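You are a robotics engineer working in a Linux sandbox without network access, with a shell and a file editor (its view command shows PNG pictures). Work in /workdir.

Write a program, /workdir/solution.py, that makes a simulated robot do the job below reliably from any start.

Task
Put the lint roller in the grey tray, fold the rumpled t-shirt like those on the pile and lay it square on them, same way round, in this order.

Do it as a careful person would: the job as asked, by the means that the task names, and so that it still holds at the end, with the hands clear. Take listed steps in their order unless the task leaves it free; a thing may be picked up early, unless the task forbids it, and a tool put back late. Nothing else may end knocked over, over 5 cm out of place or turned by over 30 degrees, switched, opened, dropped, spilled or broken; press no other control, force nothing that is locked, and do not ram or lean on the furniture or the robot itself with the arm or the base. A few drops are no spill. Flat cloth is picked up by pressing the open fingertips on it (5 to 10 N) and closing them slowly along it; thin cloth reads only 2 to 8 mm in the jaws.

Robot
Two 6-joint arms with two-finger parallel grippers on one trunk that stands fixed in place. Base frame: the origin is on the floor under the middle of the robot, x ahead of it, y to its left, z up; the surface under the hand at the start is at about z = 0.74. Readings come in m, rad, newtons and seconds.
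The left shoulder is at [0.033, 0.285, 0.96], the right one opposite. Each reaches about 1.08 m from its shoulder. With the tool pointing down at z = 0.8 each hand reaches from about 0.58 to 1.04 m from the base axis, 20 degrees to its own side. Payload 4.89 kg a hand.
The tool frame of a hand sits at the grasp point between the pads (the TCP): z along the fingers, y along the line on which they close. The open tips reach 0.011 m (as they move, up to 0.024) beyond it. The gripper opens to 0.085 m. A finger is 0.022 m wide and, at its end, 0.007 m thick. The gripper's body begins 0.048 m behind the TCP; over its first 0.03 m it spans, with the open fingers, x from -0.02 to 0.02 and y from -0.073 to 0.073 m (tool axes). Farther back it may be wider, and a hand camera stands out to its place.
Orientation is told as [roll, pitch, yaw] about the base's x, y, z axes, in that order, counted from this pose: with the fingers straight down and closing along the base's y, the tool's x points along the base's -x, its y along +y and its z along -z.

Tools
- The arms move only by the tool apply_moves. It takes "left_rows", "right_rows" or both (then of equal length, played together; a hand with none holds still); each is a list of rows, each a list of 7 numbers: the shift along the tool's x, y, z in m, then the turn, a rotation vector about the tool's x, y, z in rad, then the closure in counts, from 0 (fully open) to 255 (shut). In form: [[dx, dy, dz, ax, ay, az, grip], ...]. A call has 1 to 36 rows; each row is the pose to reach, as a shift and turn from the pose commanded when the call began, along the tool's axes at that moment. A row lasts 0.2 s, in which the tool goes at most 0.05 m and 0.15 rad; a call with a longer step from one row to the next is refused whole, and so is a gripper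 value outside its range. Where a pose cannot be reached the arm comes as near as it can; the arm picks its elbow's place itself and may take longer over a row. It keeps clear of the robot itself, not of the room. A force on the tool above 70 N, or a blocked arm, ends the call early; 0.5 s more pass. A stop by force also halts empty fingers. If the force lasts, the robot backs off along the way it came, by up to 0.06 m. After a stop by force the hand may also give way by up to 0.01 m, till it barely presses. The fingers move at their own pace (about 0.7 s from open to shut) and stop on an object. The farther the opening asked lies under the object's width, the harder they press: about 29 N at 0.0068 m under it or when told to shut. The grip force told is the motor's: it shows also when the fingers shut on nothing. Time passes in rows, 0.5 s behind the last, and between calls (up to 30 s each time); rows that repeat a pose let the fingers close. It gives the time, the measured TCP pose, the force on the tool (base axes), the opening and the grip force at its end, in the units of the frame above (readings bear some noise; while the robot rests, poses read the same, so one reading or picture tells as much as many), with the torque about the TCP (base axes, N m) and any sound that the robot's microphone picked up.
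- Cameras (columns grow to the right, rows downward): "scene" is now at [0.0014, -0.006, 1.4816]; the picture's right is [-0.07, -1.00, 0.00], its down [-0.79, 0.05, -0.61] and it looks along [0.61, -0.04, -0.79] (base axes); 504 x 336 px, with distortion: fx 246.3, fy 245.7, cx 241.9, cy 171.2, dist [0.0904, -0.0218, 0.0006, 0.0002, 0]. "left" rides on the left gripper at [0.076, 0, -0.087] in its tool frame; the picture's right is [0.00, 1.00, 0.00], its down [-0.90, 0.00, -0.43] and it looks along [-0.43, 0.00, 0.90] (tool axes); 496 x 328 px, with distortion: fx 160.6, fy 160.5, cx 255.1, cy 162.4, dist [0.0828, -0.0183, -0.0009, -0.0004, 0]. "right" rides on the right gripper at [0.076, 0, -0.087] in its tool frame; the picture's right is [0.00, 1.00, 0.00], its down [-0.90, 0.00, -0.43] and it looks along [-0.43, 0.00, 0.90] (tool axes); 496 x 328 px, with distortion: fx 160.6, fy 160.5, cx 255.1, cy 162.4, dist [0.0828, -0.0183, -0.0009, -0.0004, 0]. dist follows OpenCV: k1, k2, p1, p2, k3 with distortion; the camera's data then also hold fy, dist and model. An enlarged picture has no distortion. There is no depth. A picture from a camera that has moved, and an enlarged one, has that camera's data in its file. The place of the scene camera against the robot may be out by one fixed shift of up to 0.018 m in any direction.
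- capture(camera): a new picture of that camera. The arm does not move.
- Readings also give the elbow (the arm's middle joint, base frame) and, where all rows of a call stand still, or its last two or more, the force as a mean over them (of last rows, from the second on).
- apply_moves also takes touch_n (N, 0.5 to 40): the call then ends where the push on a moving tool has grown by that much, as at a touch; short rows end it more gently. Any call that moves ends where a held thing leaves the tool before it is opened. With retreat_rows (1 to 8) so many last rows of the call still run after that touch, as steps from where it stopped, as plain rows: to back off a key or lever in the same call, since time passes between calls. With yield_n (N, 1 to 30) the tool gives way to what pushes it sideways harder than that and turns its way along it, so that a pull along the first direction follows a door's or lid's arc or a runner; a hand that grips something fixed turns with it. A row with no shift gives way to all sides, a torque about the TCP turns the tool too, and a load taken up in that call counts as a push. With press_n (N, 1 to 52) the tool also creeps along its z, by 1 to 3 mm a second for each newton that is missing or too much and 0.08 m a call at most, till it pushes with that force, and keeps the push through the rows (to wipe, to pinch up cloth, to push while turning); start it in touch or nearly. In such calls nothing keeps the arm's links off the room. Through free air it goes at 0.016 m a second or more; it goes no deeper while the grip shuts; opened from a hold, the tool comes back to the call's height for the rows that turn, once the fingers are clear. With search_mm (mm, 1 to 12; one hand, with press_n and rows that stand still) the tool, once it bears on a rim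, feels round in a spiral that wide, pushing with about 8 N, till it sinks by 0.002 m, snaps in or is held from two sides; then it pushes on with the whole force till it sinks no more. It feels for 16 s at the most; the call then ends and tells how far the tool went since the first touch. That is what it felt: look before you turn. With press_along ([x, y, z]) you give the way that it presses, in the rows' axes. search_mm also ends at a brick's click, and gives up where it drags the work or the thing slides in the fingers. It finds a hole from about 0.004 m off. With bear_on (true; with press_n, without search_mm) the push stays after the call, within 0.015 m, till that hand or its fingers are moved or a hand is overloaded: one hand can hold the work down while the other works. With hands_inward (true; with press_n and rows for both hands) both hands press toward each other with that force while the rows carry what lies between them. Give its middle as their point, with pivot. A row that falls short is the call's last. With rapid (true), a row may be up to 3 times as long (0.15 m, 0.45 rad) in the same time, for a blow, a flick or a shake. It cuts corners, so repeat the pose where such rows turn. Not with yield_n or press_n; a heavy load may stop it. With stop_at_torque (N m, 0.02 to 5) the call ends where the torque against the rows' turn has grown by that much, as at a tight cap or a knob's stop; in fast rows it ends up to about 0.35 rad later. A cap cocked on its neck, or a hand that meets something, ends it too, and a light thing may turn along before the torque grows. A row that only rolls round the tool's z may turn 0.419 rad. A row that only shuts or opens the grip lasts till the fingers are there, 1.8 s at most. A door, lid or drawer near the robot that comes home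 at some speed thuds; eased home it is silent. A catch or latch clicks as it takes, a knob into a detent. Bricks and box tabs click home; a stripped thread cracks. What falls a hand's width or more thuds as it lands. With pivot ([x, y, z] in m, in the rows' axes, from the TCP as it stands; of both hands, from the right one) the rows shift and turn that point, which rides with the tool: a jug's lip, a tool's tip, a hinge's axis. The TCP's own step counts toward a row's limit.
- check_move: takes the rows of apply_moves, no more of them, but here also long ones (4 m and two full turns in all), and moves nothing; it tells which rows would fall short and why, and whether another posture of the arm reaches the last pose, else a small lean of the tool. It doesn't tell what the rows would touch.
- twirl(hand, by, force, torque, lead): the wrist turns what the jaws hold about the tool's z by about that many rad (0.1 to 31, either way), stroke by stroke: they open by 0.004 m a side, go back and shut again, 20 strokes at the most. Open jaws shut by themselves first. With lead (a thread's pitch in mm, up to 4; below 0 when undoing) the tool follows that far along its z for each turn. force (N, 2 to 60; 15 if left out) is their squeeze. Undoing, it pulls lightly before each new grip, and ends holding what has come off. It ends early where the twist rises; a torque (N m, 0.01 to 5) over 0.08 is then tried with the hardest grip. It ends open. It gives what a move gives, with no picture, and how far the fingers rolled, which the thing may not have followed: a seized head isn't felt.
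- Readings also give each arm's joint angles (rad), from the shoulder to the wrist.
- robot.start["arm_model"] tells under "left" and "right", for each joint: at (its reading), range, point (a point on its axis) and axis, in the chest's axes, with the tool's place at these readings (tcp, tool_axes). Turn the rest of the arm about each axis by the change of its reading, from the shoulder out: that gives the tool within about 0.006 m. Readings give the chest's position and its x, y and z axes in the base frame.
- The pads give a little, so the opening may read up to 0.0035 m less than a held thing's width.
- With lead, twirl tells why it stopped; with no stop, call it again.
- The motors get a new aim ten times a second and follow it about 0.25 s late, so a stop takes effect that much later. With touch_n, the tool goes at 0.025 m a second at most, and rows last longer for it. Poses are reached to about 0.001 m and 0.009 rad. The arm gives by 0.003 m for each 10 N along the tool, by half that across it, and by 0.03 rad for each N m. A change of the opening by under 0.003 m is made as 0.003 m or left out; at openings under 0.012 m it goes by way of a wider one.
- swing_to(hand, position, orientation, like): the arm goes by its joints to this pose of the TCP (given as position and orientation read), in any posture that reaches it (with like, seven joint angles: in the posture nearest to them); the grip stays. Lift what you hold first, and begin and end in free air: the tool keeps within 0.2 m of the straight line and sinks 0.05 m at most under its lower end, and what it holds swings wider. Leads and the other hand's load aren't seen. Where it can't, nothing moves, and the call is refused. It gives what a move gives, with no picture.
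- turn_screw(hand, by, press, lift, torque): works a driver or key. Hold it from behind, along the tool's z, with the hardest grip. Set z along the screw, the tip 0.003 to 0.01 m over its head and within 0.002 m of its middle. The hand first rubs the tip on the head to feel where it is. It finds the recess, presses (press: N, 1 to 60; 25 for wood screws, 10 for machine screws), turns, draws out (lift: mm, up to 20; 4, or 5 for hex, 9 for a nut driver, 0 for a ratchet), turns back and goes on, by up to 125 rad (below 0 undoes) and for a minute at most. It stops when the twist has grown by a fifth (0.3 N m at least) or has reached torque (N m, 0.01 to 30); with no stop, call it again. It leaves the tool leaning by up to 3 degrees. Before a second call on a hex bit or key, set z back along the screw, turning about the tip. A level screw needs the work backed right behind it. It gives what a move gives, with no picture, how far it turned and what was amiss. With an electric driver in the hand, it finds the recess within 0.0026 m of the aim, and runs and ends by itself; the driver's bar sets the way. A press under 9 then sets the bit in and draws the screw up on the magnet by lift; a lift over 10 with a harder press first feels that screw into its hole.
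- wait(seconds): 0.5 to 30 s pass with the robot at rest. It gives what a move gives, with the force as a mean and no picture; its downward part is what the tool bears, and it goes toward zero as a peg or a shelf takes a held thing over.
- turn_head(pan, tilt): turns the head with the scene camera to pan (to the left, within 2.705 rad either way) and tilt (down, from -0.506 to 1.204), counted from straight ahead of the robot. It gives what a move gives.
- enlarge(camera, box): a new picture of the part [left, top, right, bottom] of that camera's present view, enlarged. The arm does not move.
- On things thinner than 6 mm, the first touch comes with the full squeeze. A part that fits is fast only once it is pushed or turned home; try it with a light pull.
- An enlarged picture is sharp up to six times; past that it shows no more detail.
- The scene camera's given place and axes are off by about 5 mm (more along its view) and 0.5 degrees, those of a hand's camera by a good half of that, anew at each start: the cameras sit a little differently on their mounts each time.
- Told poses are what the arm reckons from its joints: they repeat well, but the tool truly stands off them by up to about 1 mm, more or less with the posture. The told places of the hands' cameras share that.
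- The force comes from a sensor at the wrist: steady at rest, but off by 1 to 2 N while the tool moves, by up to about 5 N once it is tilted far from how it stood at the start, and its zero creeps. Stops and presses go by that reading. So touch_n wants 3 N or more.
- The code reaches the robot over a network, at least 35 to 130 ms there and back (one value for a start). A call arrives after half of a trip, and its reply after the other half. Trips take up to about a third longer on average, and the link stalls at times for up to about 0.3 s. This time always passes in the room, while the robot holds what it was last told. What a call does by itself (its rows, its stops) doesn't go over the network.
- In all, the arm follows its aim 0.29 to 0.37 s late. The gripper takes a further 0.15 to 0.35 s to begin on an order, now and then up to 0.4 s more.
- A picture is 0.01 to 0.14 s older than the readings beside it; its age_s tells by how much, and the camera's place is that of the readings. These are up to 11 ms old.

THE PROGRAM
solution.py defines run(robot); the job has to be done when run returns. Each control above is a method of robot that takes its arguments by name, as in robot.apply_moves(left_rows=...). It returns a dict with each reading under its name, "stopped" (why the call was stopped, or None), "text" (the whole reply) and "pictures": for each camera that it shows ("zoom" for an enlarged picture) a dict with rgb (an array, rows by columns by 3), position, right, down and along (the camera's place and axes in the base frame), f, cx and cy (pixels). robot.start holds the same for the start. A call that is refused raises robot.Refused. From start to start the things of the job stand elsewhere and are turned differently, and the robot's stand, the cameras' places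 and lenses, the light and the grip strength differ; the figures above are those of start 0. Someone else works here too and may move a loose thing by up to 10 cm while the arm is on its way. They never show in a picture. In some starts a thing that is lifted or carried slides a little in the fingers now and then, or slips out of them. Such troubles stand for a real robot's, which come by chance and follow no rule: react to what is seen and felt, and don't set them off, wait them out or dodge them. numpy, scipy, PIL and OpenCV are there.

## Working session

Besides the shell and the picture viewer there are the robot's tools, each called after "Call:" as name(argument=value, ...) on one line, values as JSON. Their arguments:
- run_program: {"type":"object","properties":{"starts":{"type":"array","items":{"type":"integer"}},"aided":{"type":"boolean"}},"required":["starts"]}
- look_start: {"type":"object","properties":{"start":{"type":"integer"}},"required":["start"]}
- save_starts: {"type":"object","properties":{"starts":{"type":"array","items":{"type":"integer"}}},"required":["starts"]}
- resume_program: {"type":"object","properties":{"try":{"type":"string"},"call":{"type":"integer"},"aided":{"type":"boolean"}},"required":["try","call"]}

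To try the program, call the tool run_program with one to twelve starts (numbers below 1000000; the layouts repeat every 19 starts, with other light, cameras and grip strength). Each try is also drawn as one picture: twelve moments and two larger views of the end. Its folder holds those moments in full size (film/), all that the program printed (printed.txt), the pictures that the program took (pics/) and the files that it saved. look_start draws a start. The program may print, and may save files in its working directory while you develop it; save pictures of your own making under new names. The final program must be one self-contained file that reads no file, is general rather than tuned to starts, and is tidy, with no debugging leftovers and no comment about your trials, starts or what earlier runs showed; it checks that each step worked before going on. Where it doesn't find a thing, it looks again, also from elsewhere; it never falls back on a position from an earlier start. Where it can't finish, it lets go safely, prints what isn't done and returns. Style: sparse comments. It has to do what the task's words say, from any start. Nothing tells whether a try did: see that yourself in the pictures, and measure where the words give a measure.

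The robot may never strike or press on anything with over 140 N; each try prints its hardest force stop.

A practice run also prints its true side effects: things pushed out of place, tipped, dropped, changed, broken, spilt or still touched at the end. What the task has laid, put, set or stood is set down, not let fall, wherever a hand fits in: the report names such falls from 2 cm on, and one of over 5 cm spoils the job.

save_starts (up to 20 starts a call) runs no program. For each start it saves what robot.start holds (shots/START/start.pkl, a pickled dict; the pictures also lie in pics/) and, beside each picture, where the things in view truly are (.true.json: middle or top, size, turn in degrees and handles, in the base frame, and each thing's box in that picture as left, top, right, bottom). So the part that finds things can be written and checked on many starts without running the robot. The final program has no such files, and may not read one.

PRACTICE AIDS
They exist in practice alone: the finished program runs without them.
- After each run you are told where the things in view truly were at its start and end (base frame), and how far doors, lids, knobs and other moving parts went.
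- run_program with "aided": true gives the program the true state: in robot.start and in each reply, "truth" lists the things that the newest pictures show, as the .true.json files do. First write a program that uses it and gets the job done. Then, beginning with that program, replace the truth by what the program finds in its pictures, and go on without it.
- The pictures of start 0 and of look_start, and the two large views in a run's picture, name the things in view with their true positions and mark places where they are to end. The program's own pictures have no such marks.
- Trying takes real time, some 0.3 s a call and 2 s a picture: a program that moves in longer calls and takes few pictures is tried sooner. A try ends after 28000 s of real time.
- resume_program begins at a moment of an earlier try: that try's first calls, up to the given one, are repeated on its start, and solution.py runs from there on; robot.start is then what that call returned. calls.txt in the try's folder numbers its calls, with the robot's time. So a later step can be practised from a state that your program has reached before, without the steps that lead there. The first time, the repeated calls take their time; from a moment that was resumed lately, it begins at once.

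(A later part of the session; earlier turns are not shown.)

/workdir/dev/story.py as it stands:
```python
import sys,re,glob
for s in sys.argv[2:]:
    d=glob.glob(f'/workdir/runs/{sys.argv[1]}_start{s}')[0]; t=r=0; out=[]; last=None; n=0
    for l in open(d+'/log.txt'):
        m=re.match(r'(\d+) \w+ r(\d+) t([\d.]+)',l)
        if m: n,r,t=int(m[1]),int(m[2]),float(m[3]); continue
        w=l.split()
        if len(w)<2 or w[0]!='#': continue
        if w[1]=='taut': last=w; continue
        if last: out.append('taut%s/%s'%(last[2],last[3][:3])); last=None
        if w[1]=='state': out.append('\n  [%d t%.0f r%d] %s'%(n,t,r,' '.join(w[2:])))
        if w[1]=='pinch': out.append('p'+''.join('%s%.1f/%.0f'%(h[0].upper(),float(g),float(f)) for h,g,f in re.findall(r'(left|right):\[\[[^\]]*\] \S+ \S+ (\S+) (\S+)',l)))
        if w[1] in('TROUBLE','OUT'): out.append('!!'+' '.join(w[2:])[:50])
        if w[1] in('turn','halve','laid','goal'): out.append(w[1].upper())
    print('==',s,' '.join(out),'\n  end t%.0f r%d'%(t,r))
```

```bash
cd /workdir && python3 dev/story.py 023 1008 1009 1010 1011 1012 1013 | cut -c1-260
```

```text
== 1008 
  [32 t47 r87] None [12.24 False] False 0 pR5.6/7 pL5.0/9 taut0.758/0.3 !!stopped in row 1 (right hand): the held thing left pR5.0/8 taut0.686/2.0 pL5.3/7 taut0.718/2.0 pR4.3/7 taut0.709/2.3 pL3.6/2 taut0.777/2.1 
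  [148 t252 r3155] [[0.674 -0.372] -138.2 0.659] [1.809 True] False 0 TURN pR3.6/37L3.6/1 taut0.640/2.6 
  [169 t290 r3639] [[0.850 -0.459] -91.16 0.869] [2.130 False] False 1 TURN pR5.0/6L3.3/36 !!stopped in row 10 (left hand): the held thing left pL4.3/32 taut0.662/2.1 pR5.0/7 taut0.647/2.3 pL4.3/4 taut0.752/2.0 
  [241 t429 r5488] None [5.417 False] False 0 pL5.9/9 pR5.3/8 taut0.755/1.8 
  [275 t496 r6233] [[0.789 -0.435] -126.8 0.553] [1.569 False] False 0 TURN pR3.3/37L6.3/14 taut0.565/3.0 
  [294 t530 r6651] [[0.817 -0.447] -88.65 0.920] [4.304 True] True 1 !!halve the middle of the shirt is out of reach pR3.3/5 pL5.0/5 taut0.727/2.1 
  [330 t597 r7202] [[0.754 -0.012] -22.92 0.000] [3.875 False] False 0 pR5.0/6 pL7.3/19 taut0.726/2.0 
  [364 t658 r7683] [[1.019 0.082] 170.5 0.000] [3.810 False] False 0 
  end t682 r7723
== 1009 
  [38 t63 r107] None [13.53 False] False 0 pL6.8/8 pR5.2/7 taut0.717/1.9 pL6.0/10 taut0.719/2.0 pR6.0/19 taut0.665/1.9 pL5.2/8 taut0.680/1.9 
  [122 t225 r2721] [[0.467 0.452] 142.7 0.722] [3.547 False] False 0 TURN pL6.4/17R5.6/8 taut0.569/2.9 
  [137 t253 r3122] [[0.676 0.603] 100.8 0.847] [2.559 True] False 1 TURN pL4.4/6R3.6/7 taut0.614/2.9 
  [157 t290 r3556] [[0.707 0.608] 96.31 0.919] [1.441 False] False 2 TURN pL4.8/4R4.4/5 taut0.568/2.7 
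  [177 t333 r4148] [[0.683 0.594] 102.6 0.887] [4.422 True] True 3 HALVE pL3.6/26R5.6/6 
  [197 t360 r4475] [[0.732 0.377] 81.09 0.468] [2.398 True] False 3 TURN !!turn_over the near side of the shirt is hidden pL7.6/17 pR4.8/4 taut0.604/2.1 pL5.6/8 taut0.803/1.8 
  [251 t464 r5716] [[0.599 0.028] -125.5 0.631] [2.296 False] False 0 TURN pR3.6/19L6.0/10 taut0.573/2.3 
  [270 t496 r6108] [[0.754 -0.035] -86.71 0.728] [1.611 True] True 1 TURN pR5.2/4L5.6/8 taut0.543/1.6 !!stopped in row 1 (right hand): the held thing left pR6.0/8 taut0.706/2.1 !!stopped in row 15 (right hand): the held thing lef 
  [310 t577 r7042] None [5.797 False] False 0 pR10.0/16 pL5.6/8 taut0.576/2.1 pR5.6/6 taut0.689/2.2 pL5.2/8 taut0.723/1.8 
  [375 t706 r8172] None [4.892 False] False 0 
  end t744 r8243
== 1010 !!the lint roller is no longer there 
  [41 t63 r91] None [12.88 False] False 0 pR5.9/6 pL7.3/25 taut0.740/1.9 
  [75 t122 r1099] None [4.716 False] False 0 pR5.3/6 pL6.8/26 taut0.752/2.1 
  [111 t190 r2204] None [5.433 False] False 0 pR5.5/5 pL6.8/27 taut0.731/1.8 
  [149 t260 r3169] None [5.624 False] False 0 pR4.4/2 pL7.9/24 taut0.755/2.4 
  [186 t322 r4019] None [4.447 False] False 0 pL4.0/3 pR4.8/7 taut0.777/1.8 
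  [226 t390 r4846] [[0.636 -0.171] -138.1 0.634] [2.499 True] False 0 TURN pR4.8/5L4.0/5 taut0.613/2.3 
  [247 t433 r5315] [[0.784 -0.286] -89.57 0.872] [2.481 False] False 1 TURN pR3.5/34L3.5/35 taut0.586/2.5 
  [266 t465 r5675] [[0.724 -0.312] -90.39 1.000] [2.568 True] True 2 HALVE pL4.8/8R4.4/5 
  [291 t492 r5950] [[0.632 -0.026] -91.87 0.497] [5.761 True] False 2 GOAL pL8.8/15R7.9/5 LAID 
  end t588 r6745
== 1011 
  [34 t51 r101] None [13.19 False] False 0 pR5.6/7 pL5.9/32 taut0.774/2.3 
  [68 t110 r1051] None [5.688 False] False 0 pR4.3/8 pL5.6/15 taut0.757/1.9 
  [102 t170 r1897] None [6.384 False] False 0 pR4.3/14 pL5.3/11 taut0.749/2.1 
  [141 t237 r2768] None [6.285 False] False 0 pR3.1/3 pL5.3/10 taut0.785/1.8 
  [176 t297 r3522] None [4.502 False] False 0 pR4.0/4 pL4.7/10 taut0.762/2.3 
  [211 t363 r4371] None [4.780 False] False 0 pR4.3/7 pL4.0/14 taut0.760/1.9 
  [246 t423 r5134] None [4.811 True] False 0 pR3.7/5 pL3.7/32 !!stopped in row 9 (left hand): the held thing left  pL4.3/11 taut0.776/2.1 
  [294 t516 r6199] None [4.165 False] False 0 pR4.0/13 pL5.3/16 taut0.745/1.8 
  [335 t580 r6943] None [5.294 False] False 0 pR5.3/6 pL3.1/24 taut0.797/1.9 
  [374 t652 r7516] [[0.618 -0.237] -134 0.634] [1.656 False] False 0 
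  end t676 r7547
== 1012 
  [32 t52 r88] None [11.75 False] False 0 pR6.2/9 pL3.5/38 taut0.707/1.9 pR5.1/6 taut0.737/1.8 
  [89 t152 r1737] None [5.746 False] False 0 pR5.9/6 pL4.7/8 taut0.742/2.2 
  [124 t212 r2423] [[0.677 0.072] 145.7 0.534] [1.267 False] False 0 TURN pL5.5/12R4.3/5 taut0.495/2.4 
  [150 t247 r2912] [[0.730 0.226] 90.38 0.766] [1.414 False] True 1 TURN pL4.3/6R6.6/28 !!stopped in row 12 (left hand): the held thing left pL5.9/11 taut0.576/2.8 pR3.5/6 taut0.715/2.3 pL3.5/38 taut0.809/2.1 
  [225 t383 r5055] [[0.652 0.147] 139.3 0.669] [1.492 False] False 0 TURN pL3.5/38R3.5/1 taut0.591/2.2 
  [246 t418 r5464] [[0.726 0.279] 89.13 0.950] [1.895 True] True 1 HALVE pL4.7/7R3.1/38 !!stopped in row 16 (right hand): the held thing lef pR3.9/4 taut0.576/2.2 pL4.7/9 taut0.804/1.8 
  [308 t522 r6736] [[0.653 0.148] 137.5 0.637] [1.286 False] False 0 TURN pL5.5/6R2.3/6 taut0.597/2.4 
  [331 t569 r7135] [[0.731 0.290] 89.33 0.969] [1.676 True] True 1 HALVE pL4.3/6R3.1/38 !!stopped in row 16 (right hand): the held thing lef pR4.3/2 taut0.576/2.2 pL5.1/9 taut0.800/1.8 
  [393 t673 r7960] [[0.663 0.148] 137.7 0.634] [1.377 False] False 0 
  end t696 r8005
== 1013 
  [31 t45 r88] None [11.56 False] False 0 pR5.7/4 pL4.7/6 taut0.784/1.9 
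  [66 t108 r1070] [[0.502 0.259] 135.2 0.662] [1.179 True] False 0 TURN pL4.4/5R4.7/7 taut0.646/2.9 !!stopped in row 6 (right hand): the force on the to !!stopped in row 5 (right hand): the force on the to 
  [92 t155 r1638] [[0.689 0.360] 90.91 0.894] [1.781 False] False 1 TURN pL4.4/8R2.9/3 taut0.600/2.6 !!stopped in row 6 (left hand): the force on the too !!stopped in row 5 (left hand): the force on the too 
  [116 t194 r2041] [[0.670 0.379] 91.29 0.956] [2.698 True] False 2 TURN pL3.1/23R3.9/6 taut0.623/2.6 !!stopped in row 6 (right hand): the force on the to !!stopped in row 6 (right hand): the force on the to 
  [140 t232 r2423] [[0.699 0.362] 88.1 0.909] [2.413 False] False 3 TURN pL3.1/41R3.9/4 !!stopped in row 7 (left hand): the held thing left  pL6.0/11 taut0.763/1.8 
  [177 t295 r3239] None [4.886 False] False 0 pL3.9/5 pR4.7/7 taut0.772/2.2 
  [216 t360 r4079] [[0.504 -0.260] -135.1 0.644] [1.588 False] False 0 TURN pR4.4/6L3.6/7 taut0.585/2.4 !!stopped in row 6 (right hand): the force on the to !!stopped in row 5 (right hand): the force on the to 
  [242 t403 r4553] [[0.658 -0.371] -89.91 0.916] [1.646 True] False 1 TURN pR4.4/5L3.6/3 taut0.626/2.6 !!stopped in row 6 (left hand): the force on the too 
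  [264 t438 r5006] [[0.706 -0.353] -87.44 0.919] [1.522 False] False 2 TURN pR4.4/4L8.1/0 taut0.588/2.5 !!stopped in row 6 (right hand): the force on the to !!stopped in row 5 (right hand): the force on the to 
  [289 t484 r5480] [[0.665 -0.367] -85.01 0.925] [5.293 True] False 3 TURN pR4.4/5L5.7/9 taut0.593/3.0 !!stopped in row 6 (left hand): the force on the too !!stopped in row 1 (left hand): the force on the too 
  [312 t526 r5912] [[0.704 -0.327] -89.19 0.919] [2.822 False] False 4 TURN pR3.9/15L3.6/8 taut0.581/2.3 !!stopped in row 6 (right hand): the force on the to !!stopped in row 5 (right hand): the force on the to 
  [336 t563 r6290] [[0.661 -0.356] -85.49 0.909] [4.778 True] False 5 pR4.4/7 pL4.4/7 taut0.737/2.1 
  [371 t624 r6886] [[0.481 -0.244] -136.4 0.634] [2.072 False] False 0 
  end t647 r6919
```

```bash
cd /workdir && python3 dev/story.py 023 1014 1015 1016 1017 1018 1019 | cut -c1-260; grep -h '# laid' runs/023_*/log.txt | cut -c1-250
```

```text
== 1014 
  [31 t48 r96] None [13.43 False] False 0 pR6.1/5 pL5.3/7 taut0.774/1.9 
  [68 t114 r1087] [[0.665 0.320] 134.9 0.662] [1.895 True] False 0 TURN pL4.9/3R4.6/5 taut0.631/2.9 
  [90 t154 r1644] [[0.760 0.394] 89.48 0.894] [1.866 False] False 1 TURN pL4.6/4R3.4/4 taut0.599/2.8 
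  [111 t191 r2110] [[0.730 0.409] 92.14 0.963] [2.646 True] True 2 HALVE pL3.4/27R4.9/3 
  [135 t221 r2478] [[0.650 0.390] 89.97 0.466] [3.915 True] False 2 GOAL pL8.4/6R8.7/4 LAID 
  end t315 r3354
== 1015 
  [31 t50 r98] None [12.25 False] False 0 pR4.9/12 pL3.5/44 taut0.731/2.2 
  [63 t106 r1057] [[0.598 0.263] 129.3 0.594] [1.363 True] False 0 TURN pL4.3/4R5.2/10 taut0.629/2.5 
  [82 t140 r1542] [[0.726 0.305] 89.86 0.912] [1.279 False] False 1 TURN pL4.1/5R4.9/4 taut0.585/2.5 
  [101 t176 r2031] [[0.680 0.306] 95.11 0.959] [1.353 True] True 2 HALVE pL4.3/7R13.3/0 
  [126 t216 r2554] [[0.606 -0.072] -87.71 0.481] [5.553 True] False 2 GOAL pL10.7/0R8.1/4 LAID 
  end t314 r3487
== 1016 
  [38 t60 r109] None [9.817 False] False 0 pL7.3/19 pR3.9/5 taut0.696/1.8 pL5.2/26 taut0.801/2.1 
  [98 t158 r1739] [[0.597 0.094] -126.5 0.525] [1.012 False] False 0 TURN pR4.7/6L6.0/10 taut0.515/2.5 
  [122 t195 r2249] [[0.705 0.010] -84.7 0.716] [1.513 True] True 1 TURN !!turn_over the near side of the shirt is hidden pL6.0/11 pR5.7/9 taut0.720/1.8 
  [156 t256 r2990] None [5.591 False] False 0 pL6.5/6 pR4.4/4 taut0.790/2.0 
  [201 t333 r3889] [[0.557 0.086] -128.9 0.566] [1.255 False] False 0 TURN pR5.7/10L5.7/9 taut0.516/2.2 
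  [226 t366 r4343] [[0.741 -0.001] -74.87 0.728] [5.550 True] True 1 TURN pR4.7/6L4.4/5 !!stopped in row 10 (left hand): the held thing left pL4.7/8 taut0.732/1.8 
  [261 t427 r5161] [[0.756 0.020] -110.5 0.316] [1.312 False] False 0 pL6.5/10 pR5.2/10 taut0.762/1.9 
  [295 t487 r5806] None [5.051 False] False 0 pL6.0/9 pR5.2/8 taut0.763/2.0 
  [329 t548 r6481] [[0.711 0.017] -109.9 0.484] [3.786 False] False 0 TURN pR4.4/6L5.2/10 taut0.585/2.6 
  [349 t582 r6816] [[0.706 -0.019] -83.94 0.963] [5.369 True] True 1 TURN pR5.2/10L6.8/0 taut0.623/2.5 
  [369 t615 r7105] [[0.825 0.003] -83.19 0.906] [2.692 False] False 2 
  end t655 r7169
== 1017 
  [31 t45 r82] None [11.59 False] False 0 pR5.7/9 !!stopped in row 21 (right hand): the held thing lef 
  [45 t71 r501] [[0.686 0.057] -1.100 0.000] [3.993 False] False 0 pL4.5/8 pR6.0/18 taut0.662/2.1 pL3.6/43 taut0.712/1.8 !!stopped in row 14 (left hand): the held thing left 
  [94 t164 r1959] None [4.550 False] False 0 pR3.9/12 pL6.0/34 taut0.741/2.7 
  [130 t223 r2661] None [6.625 False] False 0 pR4.5/13 pL3.6/43 taut0.761/2.1 
  [167 t282 r3276] None [5.639 False] False 0 pL5.1/4 pR4.8/11 taut0.784/1.8 
  [204 t343 r4094] [[0.622 -0.242] -135.3 0.625] [3.931 False] False 0 TURN pR4.5/9L3.9/4 taut0.495/0.3 !!stopped in row 1 (right hand): the held thing left pR5.1/10 taut0.792/2.0 
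  [246 t418 r5095] [[0.598 -0.231] -137.2 0.669] [2.343 False] False 0 TURN pR3.6/42L3.6/9 taut0.584/3.3 
  [265 t454 r5517] [[0.727 -0.364] -93.49 0.875] [2.921 True] True 1 TURN pR4.5/7L4.8/8 taut0.615/2.2 
  [283 t483 r5831] [[0.770 -0.355] -89.03 0.912] [1.102 False] False 2 TURN pR3.9/6L3.6/8 taut0.561/2.2 
  [301 t513 r6162] [[0.719 -0.363] -88.37 0.947] [1.614 True] True 3 HALVE pL4.8/10R3.6/43 
  [317 t539 r6460] [[0.622 -0.010] -88.82 0.450] [5.890 True] False 3 GOAL pL5.1/10R5.1/16 LAID 
  end t642 r7110
== 1018 !!stopped in row 7 (right hand): the held thing left 
  [44 t70 r116] None [11.71 False] False 0 pR6.7/18 pL4.3/6 taut0.625/1.9 pR4.3/4 taut0.793/2.0 
  [100 t170 r1765] [[0.640 0.154] 138.9 0.634] [1.145 True] False 0 TURN pL6.7/1R3.2/10 taut0.628/2.5 
  [120 t205 r2171] [[0.825 0.284] 86.77 0.909] [2.311 False] False 1 TURN pL4.3/6R4.1/4 taut0.589/2.2 
  [139 t238 r2633] [[0.734 0.281] 91.32 1.000] [2.815 True] True 2 HALVE pL4.3/4R4.3/4 
  [164 t280 r3237] [[0.834 0.248] 62.65 0.454] [6.693 True] False 2 TURN !!turn_over the near side of the shirt is hidden pL6.1/9 pR4.3/9 taut0.627/2.4 pL3.5/2 taut0.800/2.3 
  [219 t375 r4597] [[0.643 -0.319] -139.2 0.641] [2.261 True] False 0 TURN pR4.3/5L3.5/1 taut0.650/2.6 
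  [241 t416 r5152] [[0.819 -0.429] -88.44 0.934] [2.023 False] False 1 TURN pR4.3/6L4.3/3 taut0.613/2.7 
  [263 t451 r5548] [[0.735 -0.423] -91.66 0.975] [4.064 True] True 2 HALVE pL4.1/4R3.5/42 
  [280 t481 r5855] [[0.687 -0.084] -93.2 0.481] [5.595 True] False 2 GOAL pL5.5/18R8.1/8 LAID 
  end t581 r6719
== 1019 
  [32 t47 r80] None [12.94 False] False 0 pR6.0/6 pL6.0/13 taut0.654/0.9 !!stopped in row 1 (right hand): the held thing left pR5.6/9 taut0.757/1.8 
  [89 t144 r1730] [[0.717 0.210] 125.9 0.562] [1.604 True] False 0 TURN pL4.4/5R4.8/8 taut0.629/2.4 
  [109 t185 r2218] [[0.760 0.297] 93.87 0.872] [1.580 False] False 1 TURN pL4.8/9R3.2/4 taut0.596/2.9 
  [130 t223 r2705] [[0.718 0.323] 91.12 0.981] [2.784 True] True 2 HALVE pL4.0/13R3.6/33 !!stopped in row 32 (right hand): the held thing lef pR6.0/26 taut0.586/2.3 pL4.4/7 taut0.774/1.8 
  [185 t325 r4308] None [4.322 False] False 0 pL4.4/5 pR4.4/12 taut0.805/2.0 
  [222 t389 r5076] [[0.673 -0.305] -136.1 0.616] [1.717 False] False 0 TURN pR4.8/7L3.6/7 taut0.602/2.5 
  [243 t422 r5482] [[0.720 -0.387] -91.32 0.969] [1.341 True] True 1 HALVE pL3.6/34R3.2/34 
  [260 t450 r5795] [[0.656 -0.041] -86.92 0.456] [7.105 True] False 1 GOAL pL8.4/8R8.4/6 LAID 
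  end t548 r6589
# laid [0.000 -0.004] 0.348 0.280 -0.345 edges [-0.001 0.008] proud 0.006 0.014 collar 0.002 print [-0.027 0.027] 72.04
# laid [0.000 -0.001] 0.354 0.288 0.049 edges [0.001 0.009] proud 0.006 0.014 collar 0.007 print [-0.033 0.031] 73.84
# laid [-0.003 -0.002] 0.358 0.285 -0.542 edges [0.007 0.009] proud 0.005 0.012 collar 0.006 print [-0.034 0.028] 70.08
# laid [-0.001 0.007] 0.344 0.277 -0.754 edges [-0.002 0.010] proud 0.008 0.018 collar -0.034 print [-0.019 -0.007] 69.44
# laid [-0.006 -0.002] 0.353 0.284 -1.845 edges [0.006 0.007] proud 0.007 0.013 collar -0.005 print [-0.031 0.008] 69.16
# laid [-0.002 -0.001] 0.347 0.276 -0.256 edges [0.000 0.003] proud 0.004 0.007 collar -0.008 print [-0.033 0.011] 72.28
```

```bash
cd /workdir && cat dev/t32.py dev/t30.py dev/t26.py dev/mkset.py dev/lib.py | head -120
```

```text
exec(open('/workdir/dev/t26.py').read().split("if __name__=='__main__':")[0])
import re; ims=[]
for e in D:
    if not re.match(sys.argv[1],e['name']+' '+e['last']+' '+e['line']) : continue
    S=mk(e); F=S.collar(); m=S.miss
    t='%.1f'%(1e3*m)
    if F: t+=' c%.2f'%S.cover(F,e['near'])
    else: F=S.fit(top_part(-0.14,0.14),np.arange(-np.pi,np.pi,0.08))[0]; t+=' X'
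    im=pic(e,S,F,t,1,160); ims.append(im)
k=int(sys.argv[2]) if len(sys.argv)>2 else 0
print(len(ims)); mont(ims[30*k:30*k+30],'v/m.png',6,320,272)
exec(open('/workdir/dev/t26.py').read().split("if __name__=='__main__':")[0])
import re; ims=[]
for e in D:
    if not re.match(sys.argv[1],e['name']) : continue
    S=mk(e); F=S.collar(); m=S.miss
    t='%.1f'%(1e3*m)
    if F: t+=' c%.2f'%S.cover(F,e['near'])
    im=pic(e,S,F,t,1,170); ims.append(im)
print(len(ims)); mont(ims[:30],'v/m.png',6,320,272)
exec(open('/workdir/dev/lib.py').read())
D=pickle.load(open(os.environ.get('SET','dev/set4.pkl'),'rb'))
exec(open('/workdir/dev/t21.py').read().split("D=pickle.load(open('dev/tops.pkl','rb'))")[1].split("if __name__")[0])
def crop(e,im,r=150):
    c=np.argwhere(e['mask'][::-1,::-1]); y,x=(c.min(0)+c.max(0))//2
    return cv2.copyMakeBorder(im,300,300,300,300,0)[300+y-int(r*.85):300+y+int(r*.85),300+x-r:300+x+r].copy()
def pic(e,S,F,text,k=1,r=150,pts=()):
    g=S.grid; im=show(e['rgb']); px=lambda q: (np.array(g.shape[::-1])-1-g.pixels(q))
    c=np.argwhere(e['mask'][::-1,::-1]); y,x=(c.min(0)+c.max(0))//2; im=cv2.resize(crop(e,im,r),None,fx=k,fy=k,interpolation=cv2.INTER_CUBIC)
    P=lambda q: tuple(np.int32((px(q)-(x-r,y-int(r*.85))+.5)*k))
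    if k>1:
        for q in S.outline: cv2.circle(im,P(q),0,(255,255,255),-1)
    if F:
        for u in np.linspace(-.36,.36,49): cv2.circle(im,P(F.place(top_edge(u),u)),1,(0,0,255),-1)
        cv2.polylines(im,[np.array([P(F.place(v,u)) for v,u in ((-.28,.245),(-.66,.245),(-.66,-.245),(-.28,-.245))])],False,(0,0,255))
    for q in pts: cv2.circle(im,P(q),3,(0,255,255),-1)
    if e['truth']:
        for q in [e['truth']['neck']]+e['truth']['own_corners']: cv2.circle(im,P(np.array(q[:2])),4,(0,255,0),1)
    cv2.putText(im,e['name']+' '+e['last'],(2,14),0,.5,(0,255,255),1); cv2.putText(im,text,(2,32),0,.5,(255,255,255),1); return im
if __name__=='__main__':
    ims=[]
    for e in D:
        if e['name'] in sys.argv[1:]:
            S=mk(e); F,m=S.fit(top_part(-0.14,0.14),np.arange(-np.pi,np.pi,0.08)); ims.append(pic(e,S,F,'%.1f'%(1e3*m),2))
    mont(ims,'v/m.png',3,600,510)
"""dataset of all looks: mkset.py out runs..."""
exec(open('/workdir/dev/lib.py').read())
import re,zlib
out=[]
for d in sys.argv[2:]:
    num=int(d.split('start')[1]); tx,ty=truth(num%19)['grey tray']['centre'][:2]
    n=0; S=[]; last='start'; tray=pile=None; pins=[]
    for l in open(d+'/log.txt'):
        m=re.match(r'(\d+) \w+ r',l)
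        if m: n=int(m[1])
        w=[float(x) for x in re.findall(r'-?\d+\.?\d*',l)[:8]]
        if l.startswith('# pile ['): pile=Box(w[:2],w[2],w[3],np.radians(w[4]))
        if l.startswith('# tray [['): tray=Box(w[:2],w[2],w[3],np.radians(w[4]))
        if l.startswith('# turn'): last='turn%s'%w[0]
        if l.startswith('# halve '): last='halve'
        if l.startswith('# hang'): last='shake'
        if l.startswith('# TROUBLE'): last+='!'
        if l.startswith('# OUT'): last+='?'
        if l.startswith('# state'):
            if last!='start' and not last.endswith('??') : S.append((n,pile,tray,last,l.strip()))
    P=pics_of(d,{n+k for n,*_ in S for k in (1,2)})
    for n,pile,tray,last,l in S:
        ps=[p for p in P if p[0] in (n+1,n+2)]
        if len(ps)<2: continue
        job=Job.__new__(Job); job.z=.74; job.table=(tx-.215,tx+.535,ty-1.05,ty+.25); job.grid=Grid((tx-.365,ty-1.08),(tx+.535,ty+.28),.003); job.pile=pile; job.tray=tray
        pics=[p[2] for p in ps]; top=Map(job.grid,pics,.746)
        parts=job.grid.blobs(agreed_cloth(job.grid,pics,top.z,job.free_part()),.004)
        if not parts: continue
        sure=ndimage.binary_fill_holes(parts[0]); g=job.grid; sharp=g.blobs(top.cloth(job.free_part())&g.morph(sure,cv2.MORPH_DILATE,.025),.004)[0]
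        out.append(dict(table=job.table,pile=vars(pile),tray=vars(tray),sure=sure,name='%d/%d'%(num,n+2),last=last,line=l,low=job.grid.low,shape=job.grid.shape,rgb=top.rgb,tint=np.float16(top.tint),seen=top.seen,mask=ndimage.binary_fill_holes(sharp),truth=ps[1][4],near=tx-.215))
    print(d,len(out),flush=True)
pickle.dump(out,open(sys.argv[1],'wb'))
import pickle,time,types,glob,sys,json,os
sys.path.insert(0,'/workdir/dev')
from mont import mont
for f in sorted(glob.glob('/workdir/src/*.py')): exec(compile(open(f).read(),f,'exec'))
def start(i): return pickle.load(open(f'/workdir/shots/{i}/start.pkl','rb'))
def truth(i):
    d={}
    for c in ('scene','left','right'):
        for t in json.load(open(f'/workdir/shots/{i}/pics/000_{c}.true.json'))['things']:
            if 'centre' in t and not (t['name'].startswith('folded') and t['centre'][2]<0.76): d[t['name']]=t
    return d
def show(im):
    return np.ascontiguousarray(im[::-1,::-1,::-1] if im.ndim==3 else np.dstack([np.uint8(im[::-1,::-1])*(255 if im.dtype==bool else 1)]*3))
def note(*a):
    if a[0] not in ("truth",): print('#',*[np.round(x,3) if isinstance(x,(float,np.ndarray,np.floating)) else x for x in a])
def save(*a,**k): pass
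def keep(*a,**k): pass
def replies(d):
    out=[]
    with open(d+'/replies.pkl','rb') as f:
        while True:
            try: out.append(pickle.load(f))
            except Exception: break
    return out
def pics_of(d, want=None):
    """labelled pictures of a run: list of (n, camera, picture, reading, truth)"""
    R=replies(d); st=R[0][3]; H=Hands(types.SimpleNamespace(start=st)); cast={}; out=[]
    for n,name,kw,o in R:
        if 'left_position' in o: H.now=o
        for c,p in o['pictures'].items():
            cam=kw.get('camera',c)
            if want is not None and n not in want and n>0: continue
            p=dict(p,rgb=cv2.imdecode(p['rgb'],1),doubt=float(cam=='scene')); p['hidden']=robot_mask(p,H)
            if cam not in cast: cast[cam]=colour_cast([p])
            p['cast']=cast[cam]
            t=[t for t in o.get('truth') or [] if t['name']=='blue work t-shirt']
            out.append((n,cam,p,H.now,t[0] if t else None))
    return out
def true_pile(): return None
def true_shirt(): return None
```

```bash
cd /workdir && time python3 dev/t32.py '\S+ shake' 0 && cp v/m.png v/m0.png && python3 dev/t32.py '\S+ shake' 1 && cp v/m.png v/m1.png
```

```text
50
50
real	0m18.783s
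user	0m17.584s
sys	0m1.079s
```

View /workdir/v/m0.png

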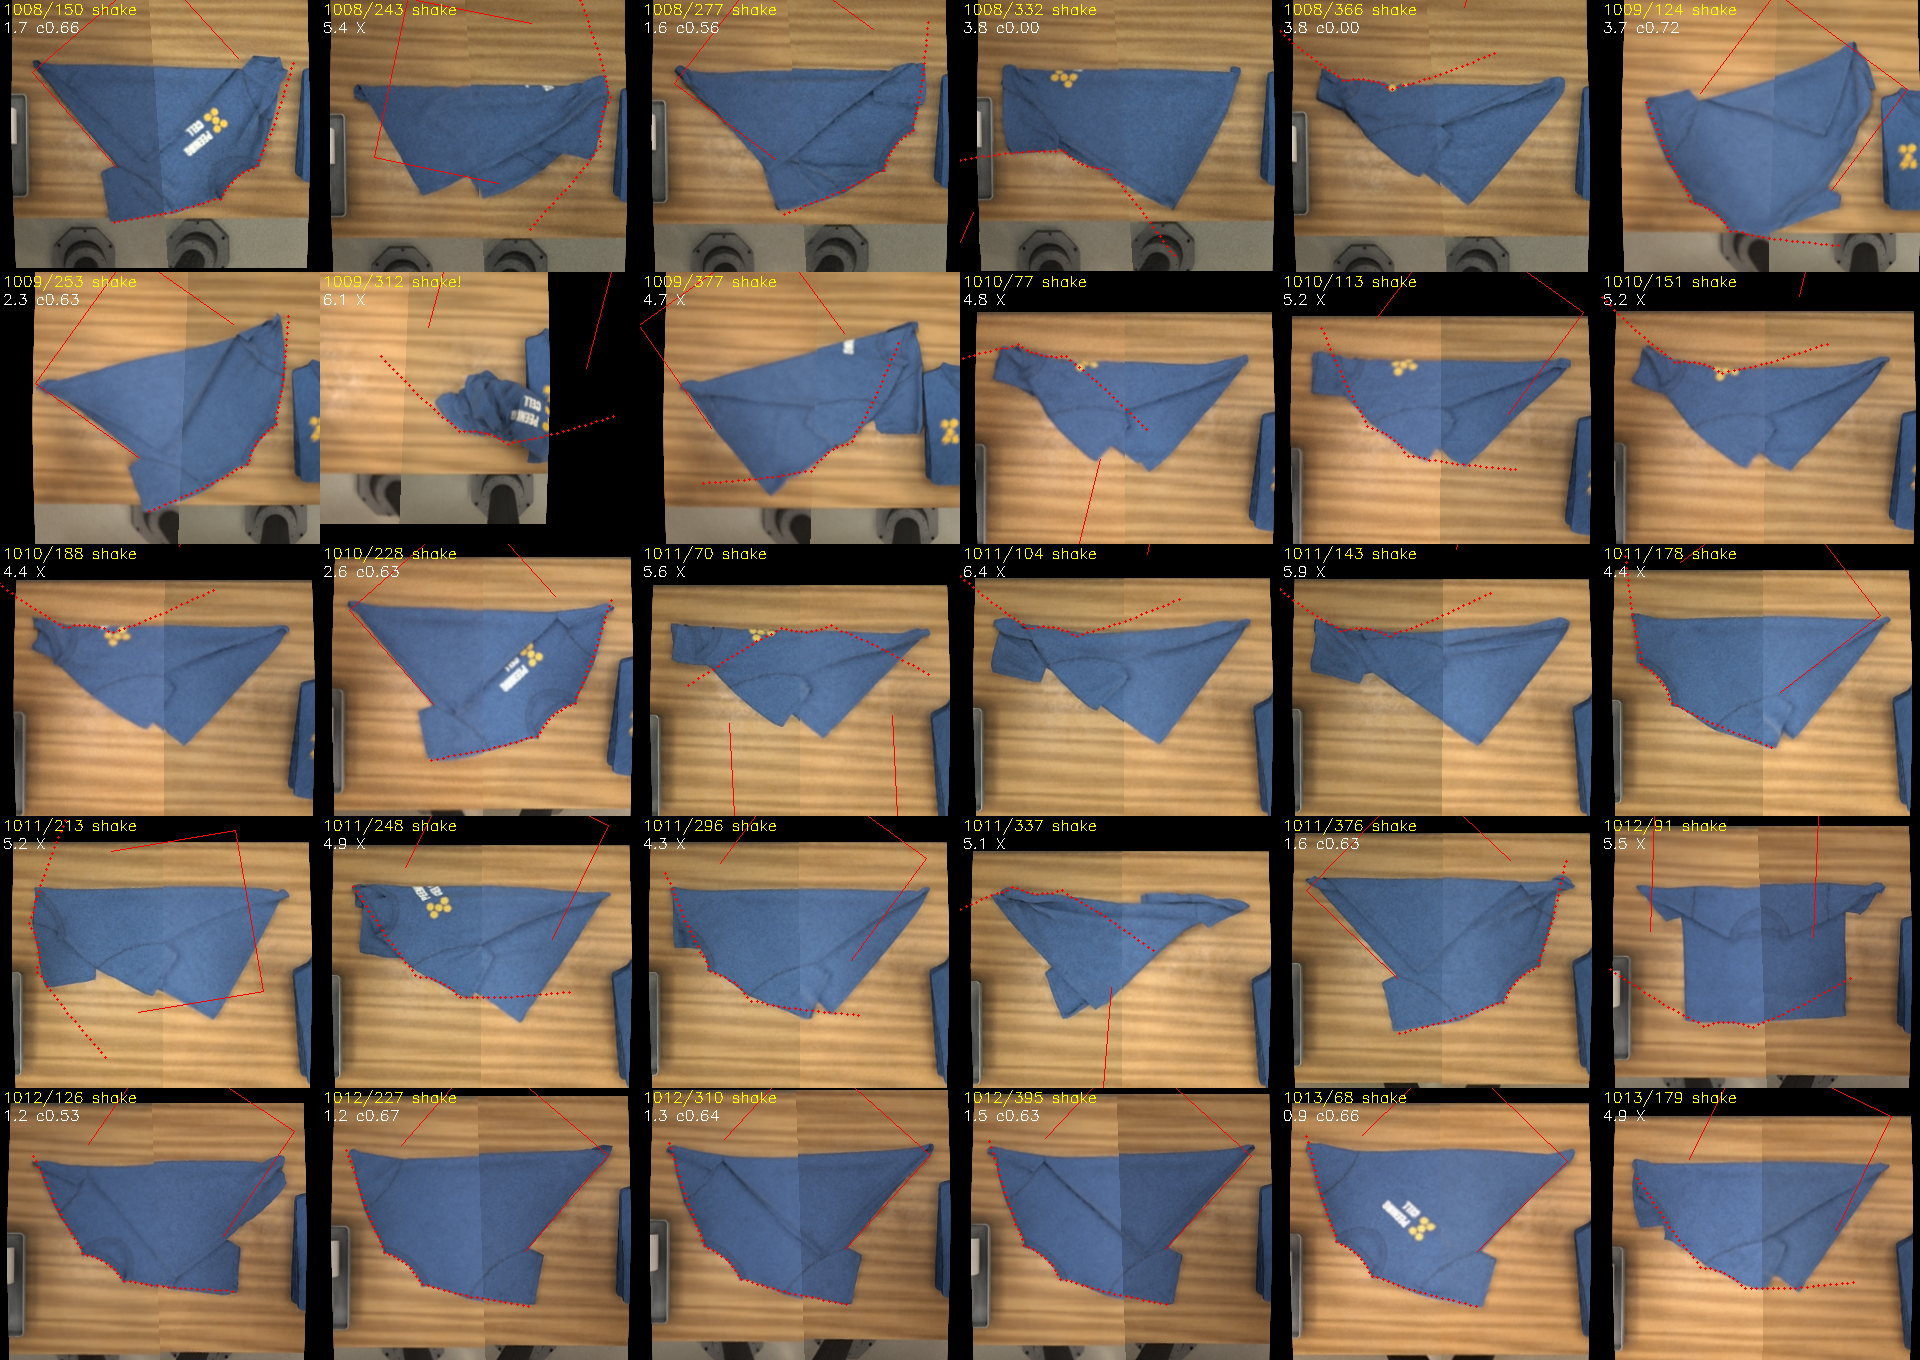

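View /workdir/v/m1.png

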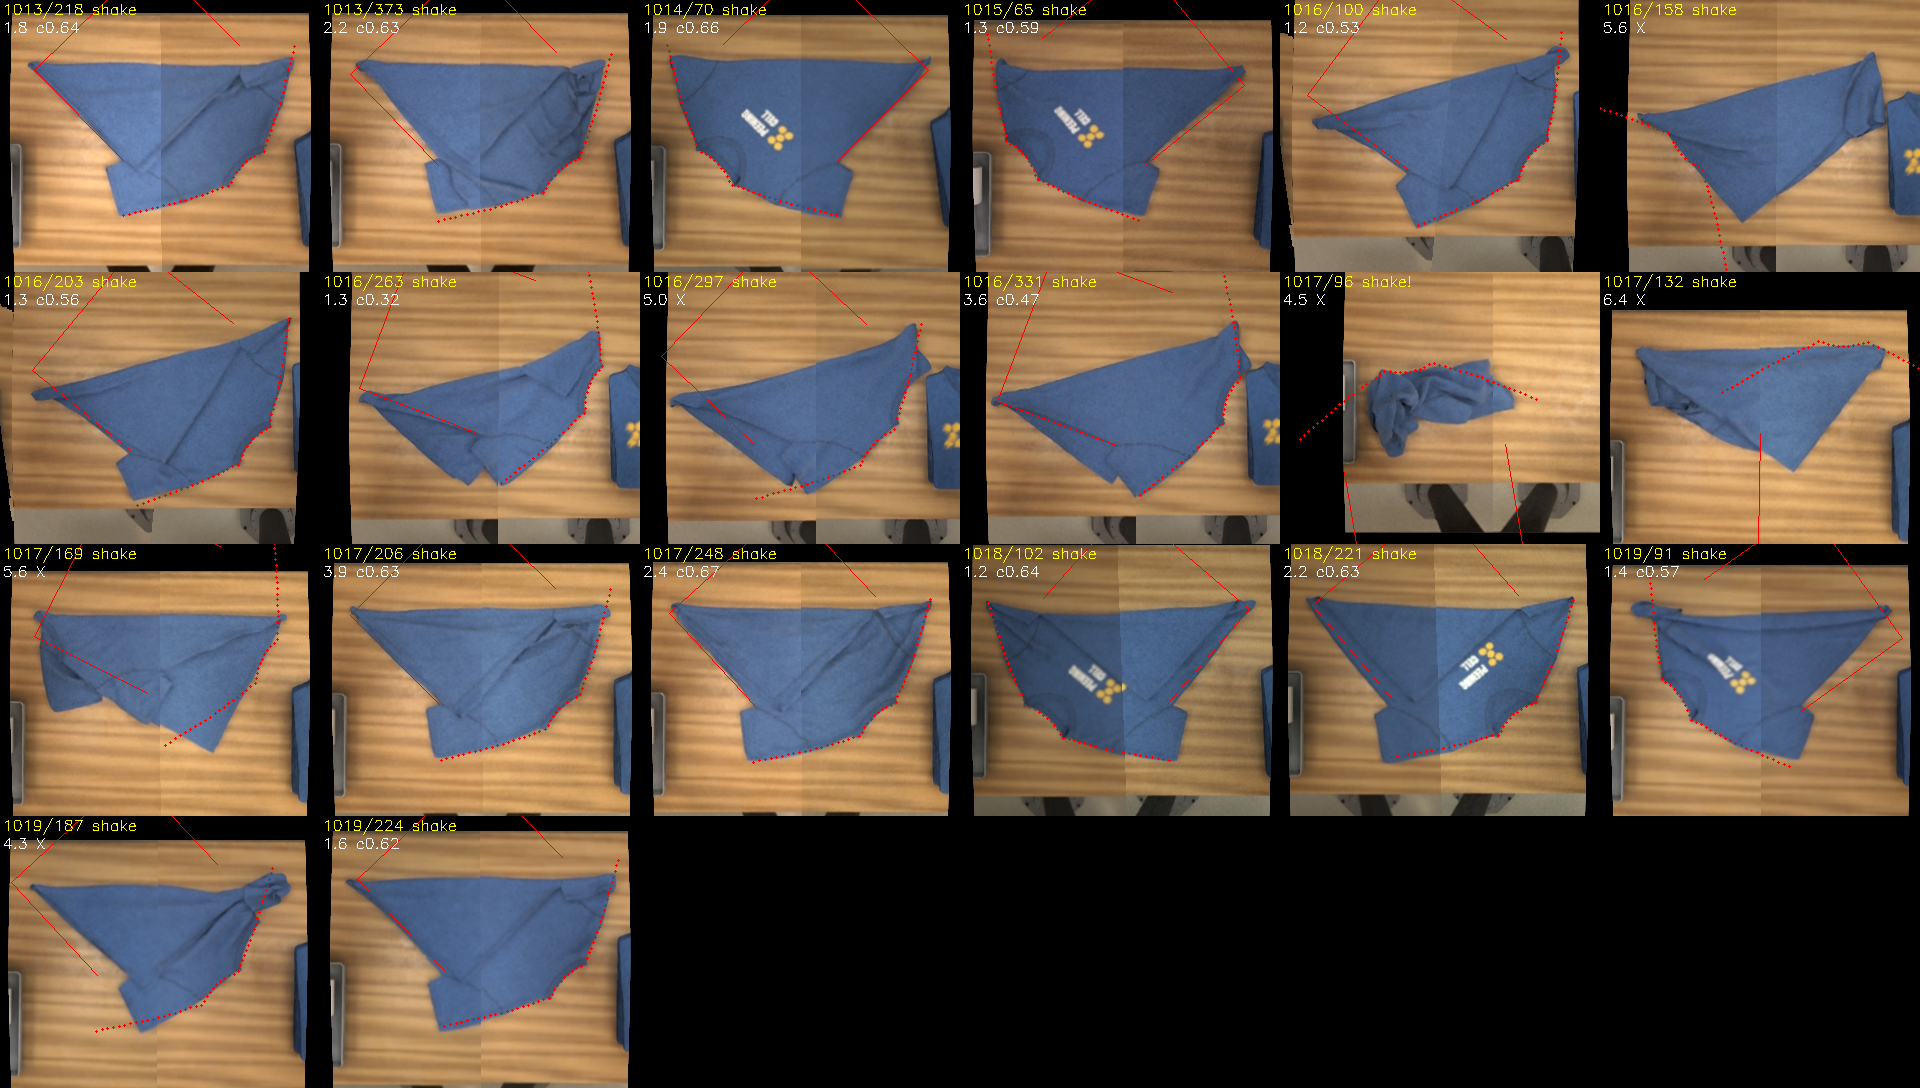

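```bash
cd /workdir && for s in 1012 1019; do echo == $s; grep -B14 -m3 'TROUBLE.*held thing' runs/023_start$s/log.txt | grep -A14 -B0 '# halve \|# pinch' | cut -c1-210 | tail -32; done
```

```text
== 1012
--
# check 0.018 every row is in reach
254 apply1 r5491 t425.1 L[0.543 -0.069 0.762] F[0.0 0.4 4.9] o55.8 R[0.942 -0.044 0.764] F[-0.6 0.1 4.4] o56.2 
# check 0.018 every row is in reach
256 apply1 r5502 t426.0 L[0.543 -0.069 0.762] F[-0.4 0.7 7.2] o55.8 R[0.942 -0.044 0.763] F[-0.7 -0.1 7.3] o56.2 
# check 0.017 every row is in reach
--
# pinch {left:[[0.545 -0.068] 7.400 -2.905 4.700 7.000 1.300], right:[[0.945 -0.046] 7.100 -3.430 3.100 37.8 3.300]}
# check 0.016 every row is in reach
260 apply1 r5607 t432.4 L[0.544 -0.068 0.779] F[0.8 -0.4 -0.5] o4.3 R[0.942 -0.045 0.778] F[-1.6 -0.1 0.3] o3.1 
# check 0.018 every row is in reach
262 apply3 r5631 t433.9 L[0.544 -0.068 0.819] F[0.7 0.2 -0.4] o4.3 R[0.942 -0.045 0.819] F[-1.7 -0.2 0.3] o3.1 
# hold {left:[4.300 5.100], right:[3.100 37.5]}
# check 0.026 left hand would fall short: row 33 (row 33: joint 3 at its end (1 is at the shoulder); short by 0.02 m and 5.288 rad; another posture of the arm reach
264 apply36 r5705 t437.7 L[0.628 0.108 1.162] F[0.0 -0.1 -1.0] o3.9 R[0.823 -0.248 1.160] F[-0.8 0.1 -0.1] o3.1 stopped in row 16 (right hand): the held thing left the tool; the commanded pose is now the measur
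# TROUBLE stopped in row 16 (right hand): the held thing left the tool; the commanded pose is now the measured one
--
# check 0.028 every row is in reach
339 apply1 r7162 t576.5 L[0.534 -0.049 0.762] F[-0.4 0.4 7.3] o55.4 R[0.932 -0.046 0.763] F[-0.8 0.0 3.0] o55.8 
# check 0.027 every row is in reach
341 apply1 r7170 t577.4 L[0.534 -0.049 0.762] F[-0.2 0.4 7.1] o55.4 R[0.932 -0.045 0.763] F[-0.4 -0.4 6.0] o55.8 
# check 0.026 every row is in reach
--
# pinch {left:[[0.535 -0.049] 7.300 -1.680 4.300 5.500 0.500], right:[[0.935 -0.044] 6.000 -4.550 3.100 37.5 0.000]}
# check 0.025 every row is in reach
345 apply1 r7218 t581.5 L[0.534 -0.048 0.781] F[0.7 -0.4 -0.8] o4.3 R[0.932 -0.045 0.780] F[-1.5 0.0 -0.4] o3.1 
# check 0.027 every row is in reach
347 apply3 r7231 t582.8 L[0.534 -0.048 0.820] F[0.6 0.0 -0.7] o4.3 R[0.932 -0.046 0.820] F[-1.5 -0.5 -0.1] o3.1 
# hold {left:[4.300 5.200], right:[3.100 37.5]}
# check 0.035 left hand would fall short: row 33 (row 33: joint 3 at its end (1 is at the shoulder); short by 0.02 m and 5.306 rad; another posture of the arm reach
349 apply36 r7283 t587.0 L[0.630 0.120 1.163] F[0.2 -0.1 -1.2] o4.3 R[0.805 -0.246 1.163] F[-0.1 -0.2 0.1] o2.3 stopped in row 16 (right hand): the held thing left the tool; the commanded pose is now the measur
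# TROUBLE stopped in row 16 (right hand): the held thing left the tool; the commanded pose is now the measured one
== 1019
# pinch {left:[[0.520 -0.015] 5.600 -0.840 4.000 12.8 0.100], right:[[0.920 -0.012] 4.800 -1.120 3.600 33.4 -0.200]}
# check 0.040 every row is in reach
140 apply1 r2825 t235.0 L[0.519 -0.014 0.780] F[0.5 -0.8 -0.1] o4.0 R[0.917 -0.012 0.782] F[-0.4 0.4 -0.2] o3.2 
# check 0.041 every row is in reach
142 apply3 r2848 t236.5 L[0.519 -0.014 0.820] F[0.5 -0.6 -0.1] o4.0 R[0.918 -0.012 0.822] F[-0.1 0.3 -0.6] o3.2 
# hold {left:[4.000 12.6], right:[3.200 34]}
# check 0.050 left hand would fall short: row 33 (row 33: joint 3 at its end (1 is at the shoulder); short by 0.019 m and 5.096 rad; another posture of the arm reac
144 apply36 r2985 t243.7 L[0.828 0.036 1.159] F[-0.5 -1.3 -1.3] o4.0 R[0.462 -0.132 1.161] F[-0.1 -0.4 0.5] o3.2 stopped in row 32 (right hand): the held thing left the tool; the commanded pose is now the measu
# TROUBLE stopped in row 32 (right hand): the held thing left the tool; the commanded pose is now the measured one
```

```bash
cd /workdir && grep -B8 -A8 -m1 'TROUBLE.*force' runs/023_start1013/log.txt | cut -c1-230; grep -h '# truth\|# hang' runs/022_start*/log.txt | head -4 | cut -c1-300
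```

```text
# taut 0.621 0.996 4.000 7.100
82 apply1 r1485 t136.2 L[0.287 0.265 1.380] F[0.6 -3.0 -1.0] o4.4 R[0.333 -0.371 1.381] F[0.1 2.5 -0.4] o4.4 
# taut 0.638 2.040 4.200 6.600
83 apply1 r1496 t137.2 L[0.286 0.269 1.380] F[0.6 -4.0 -0.9] o3.9 R[0.333 -0.374 1.381] F[0.2 3.4 -0.7] o4.4 
# taut 0.646 2.983 4.600 7.200
85 apply23 r1588 t142.7 L[0.867 0.296 0.782] F[0.3 -0.9 0.2] o4.4 R[0.910 -0.312 0.781] F[0.4 0.7 -0.3] o4.4 
# hold {left:[4.400 4.200], right:[4.400 7.000]}
86 apply8 r1610 t144.4 L[0.892 0.298 0.785] F[0.8 -0.8 -0.2] o30.4 R[0.920 -0.310 0.777] F[-6.0 -0.3 2.5] o29.6 stopped in row 6 (right hand): the force on the tool passed its limit at 70 N (the readings are from
# TROUBLE stopped in row 6 (right hand): the force on the tool passed its limit at 70 N (the readings are from after the stop); the commanded pose is now the measured one
87 apply1 r1628 t146.0 L[0.891 0.298 0.816] F[0.1 -0.8 0.0] o50.4 R[0.912 -0.309 0.796] F[-28.0 -0.5 -14.2] o48.9 
88 apply5 r1631 t148.3 L[0.891 0.299 0.990] F[-0.4 -1.4 -0.1] o50.4 R[0.918 -0.308 0.979] F[-2.4 0.2 2.4] o45.5 stopped in row 5 (right hand): the force on the tool passed its limit at 77 N (the readings are from
# TROUBLE stopped in row 5 (right hand): the force on the tool passed its limit at 77 N (the readings are from after the stop); the commanded pose is now the measured one
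89 apply1 r1633 t149.9 L[0.891 0.298 1.020] F[0.4 -1.0 0.3] o50.4 R[0.918 -0.308 1.005] F[-7.7 -0.6 -4.7] o49.1 
90 apply2 r1634 t151.1 L[0.891 0.298 1.020] F[0.6 -0.9 0.4] o50.4 R[0.918 -0.308 1.005] F[-7.8 -0.4 -4.5] o49.1 
91 apply2 r1635 t152.2 L[0.891 0.298 1.020] F[0.5 -1.0 0.3] o50.4 R[0.918 -0.308 1.005] F[-8.1 -0.2 -4.8] o49.1 
92 apply3 r1638 t154.6 L[0.611 0.209 1.159] F[0.5 -0.4 0.7] o84.8 R[0.613 -0.210 1.163] F[0.1 0.4 0.5] o85.3 
# truth None
# truth [[[0.601 -0.076 0.742] [0.731 -0.124 0.741] [0.630 -0.203 0.743] [0.673 -0.052 0.741]] [0.865 -0.174 0.749] 0.130 0.880]
# hang [0.762 0.100 1.580] [[[0.773 0.125 1.564] [0.744 0.107 1.168] [0.841 0.203 0.934] [0.752 0.121 1.522]] [0.781 0.114 1.213]]
# truth [[[0.742 -0.337 1.180] [0.744 -0.316 0.756] [0.781 -0.009 0.754] [0.742 -0.370 1.108]] [0.766 -0.297 0.791] 0.140 1.199]
# hang [0.762 -0.120 1.580] [[[0.810 -0.074 0.829] [0.734 -0.096 1.056] [0.775 -0.126 1.588] [0.820 -0.183 0.920]] [0.707 -0.174 1.258]]
```

```bash
cd /workdir && ls runs/023_start1013/ | head -40; ls runs/023_start1013/pics | head; ls shots | tr '\n' ' '
```

```text
calls.txt
d003_survey.png
d009_pile.png
d011_tray.png
d023_tray.png
d030_tray.png
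d033_top.png
d044_top.png
d068_top.png
d094_top.png
d118_top.png
d142_top.png
d156_top.png
d179_top.png
d190_top.png
d218_top.png
d244_top.png
d266_top.png
d291_top.png
d314_top.png
d338_top.png
d348_top.png
d373_top.png
d380_tray.png
d387_tray.png
film
film.png
log.txt
pics
printed.txt
replies.pkl
solution.py
000_left.json
000_left.png
000_right.json
000_right.png
000_scene.json
000_scene.png
002_left.json
002_left.png
003_right.json
003_right.png
0 1 10 11 12 13 14 15 16 17 18 2 3 4 5 6 7 8 9 
```

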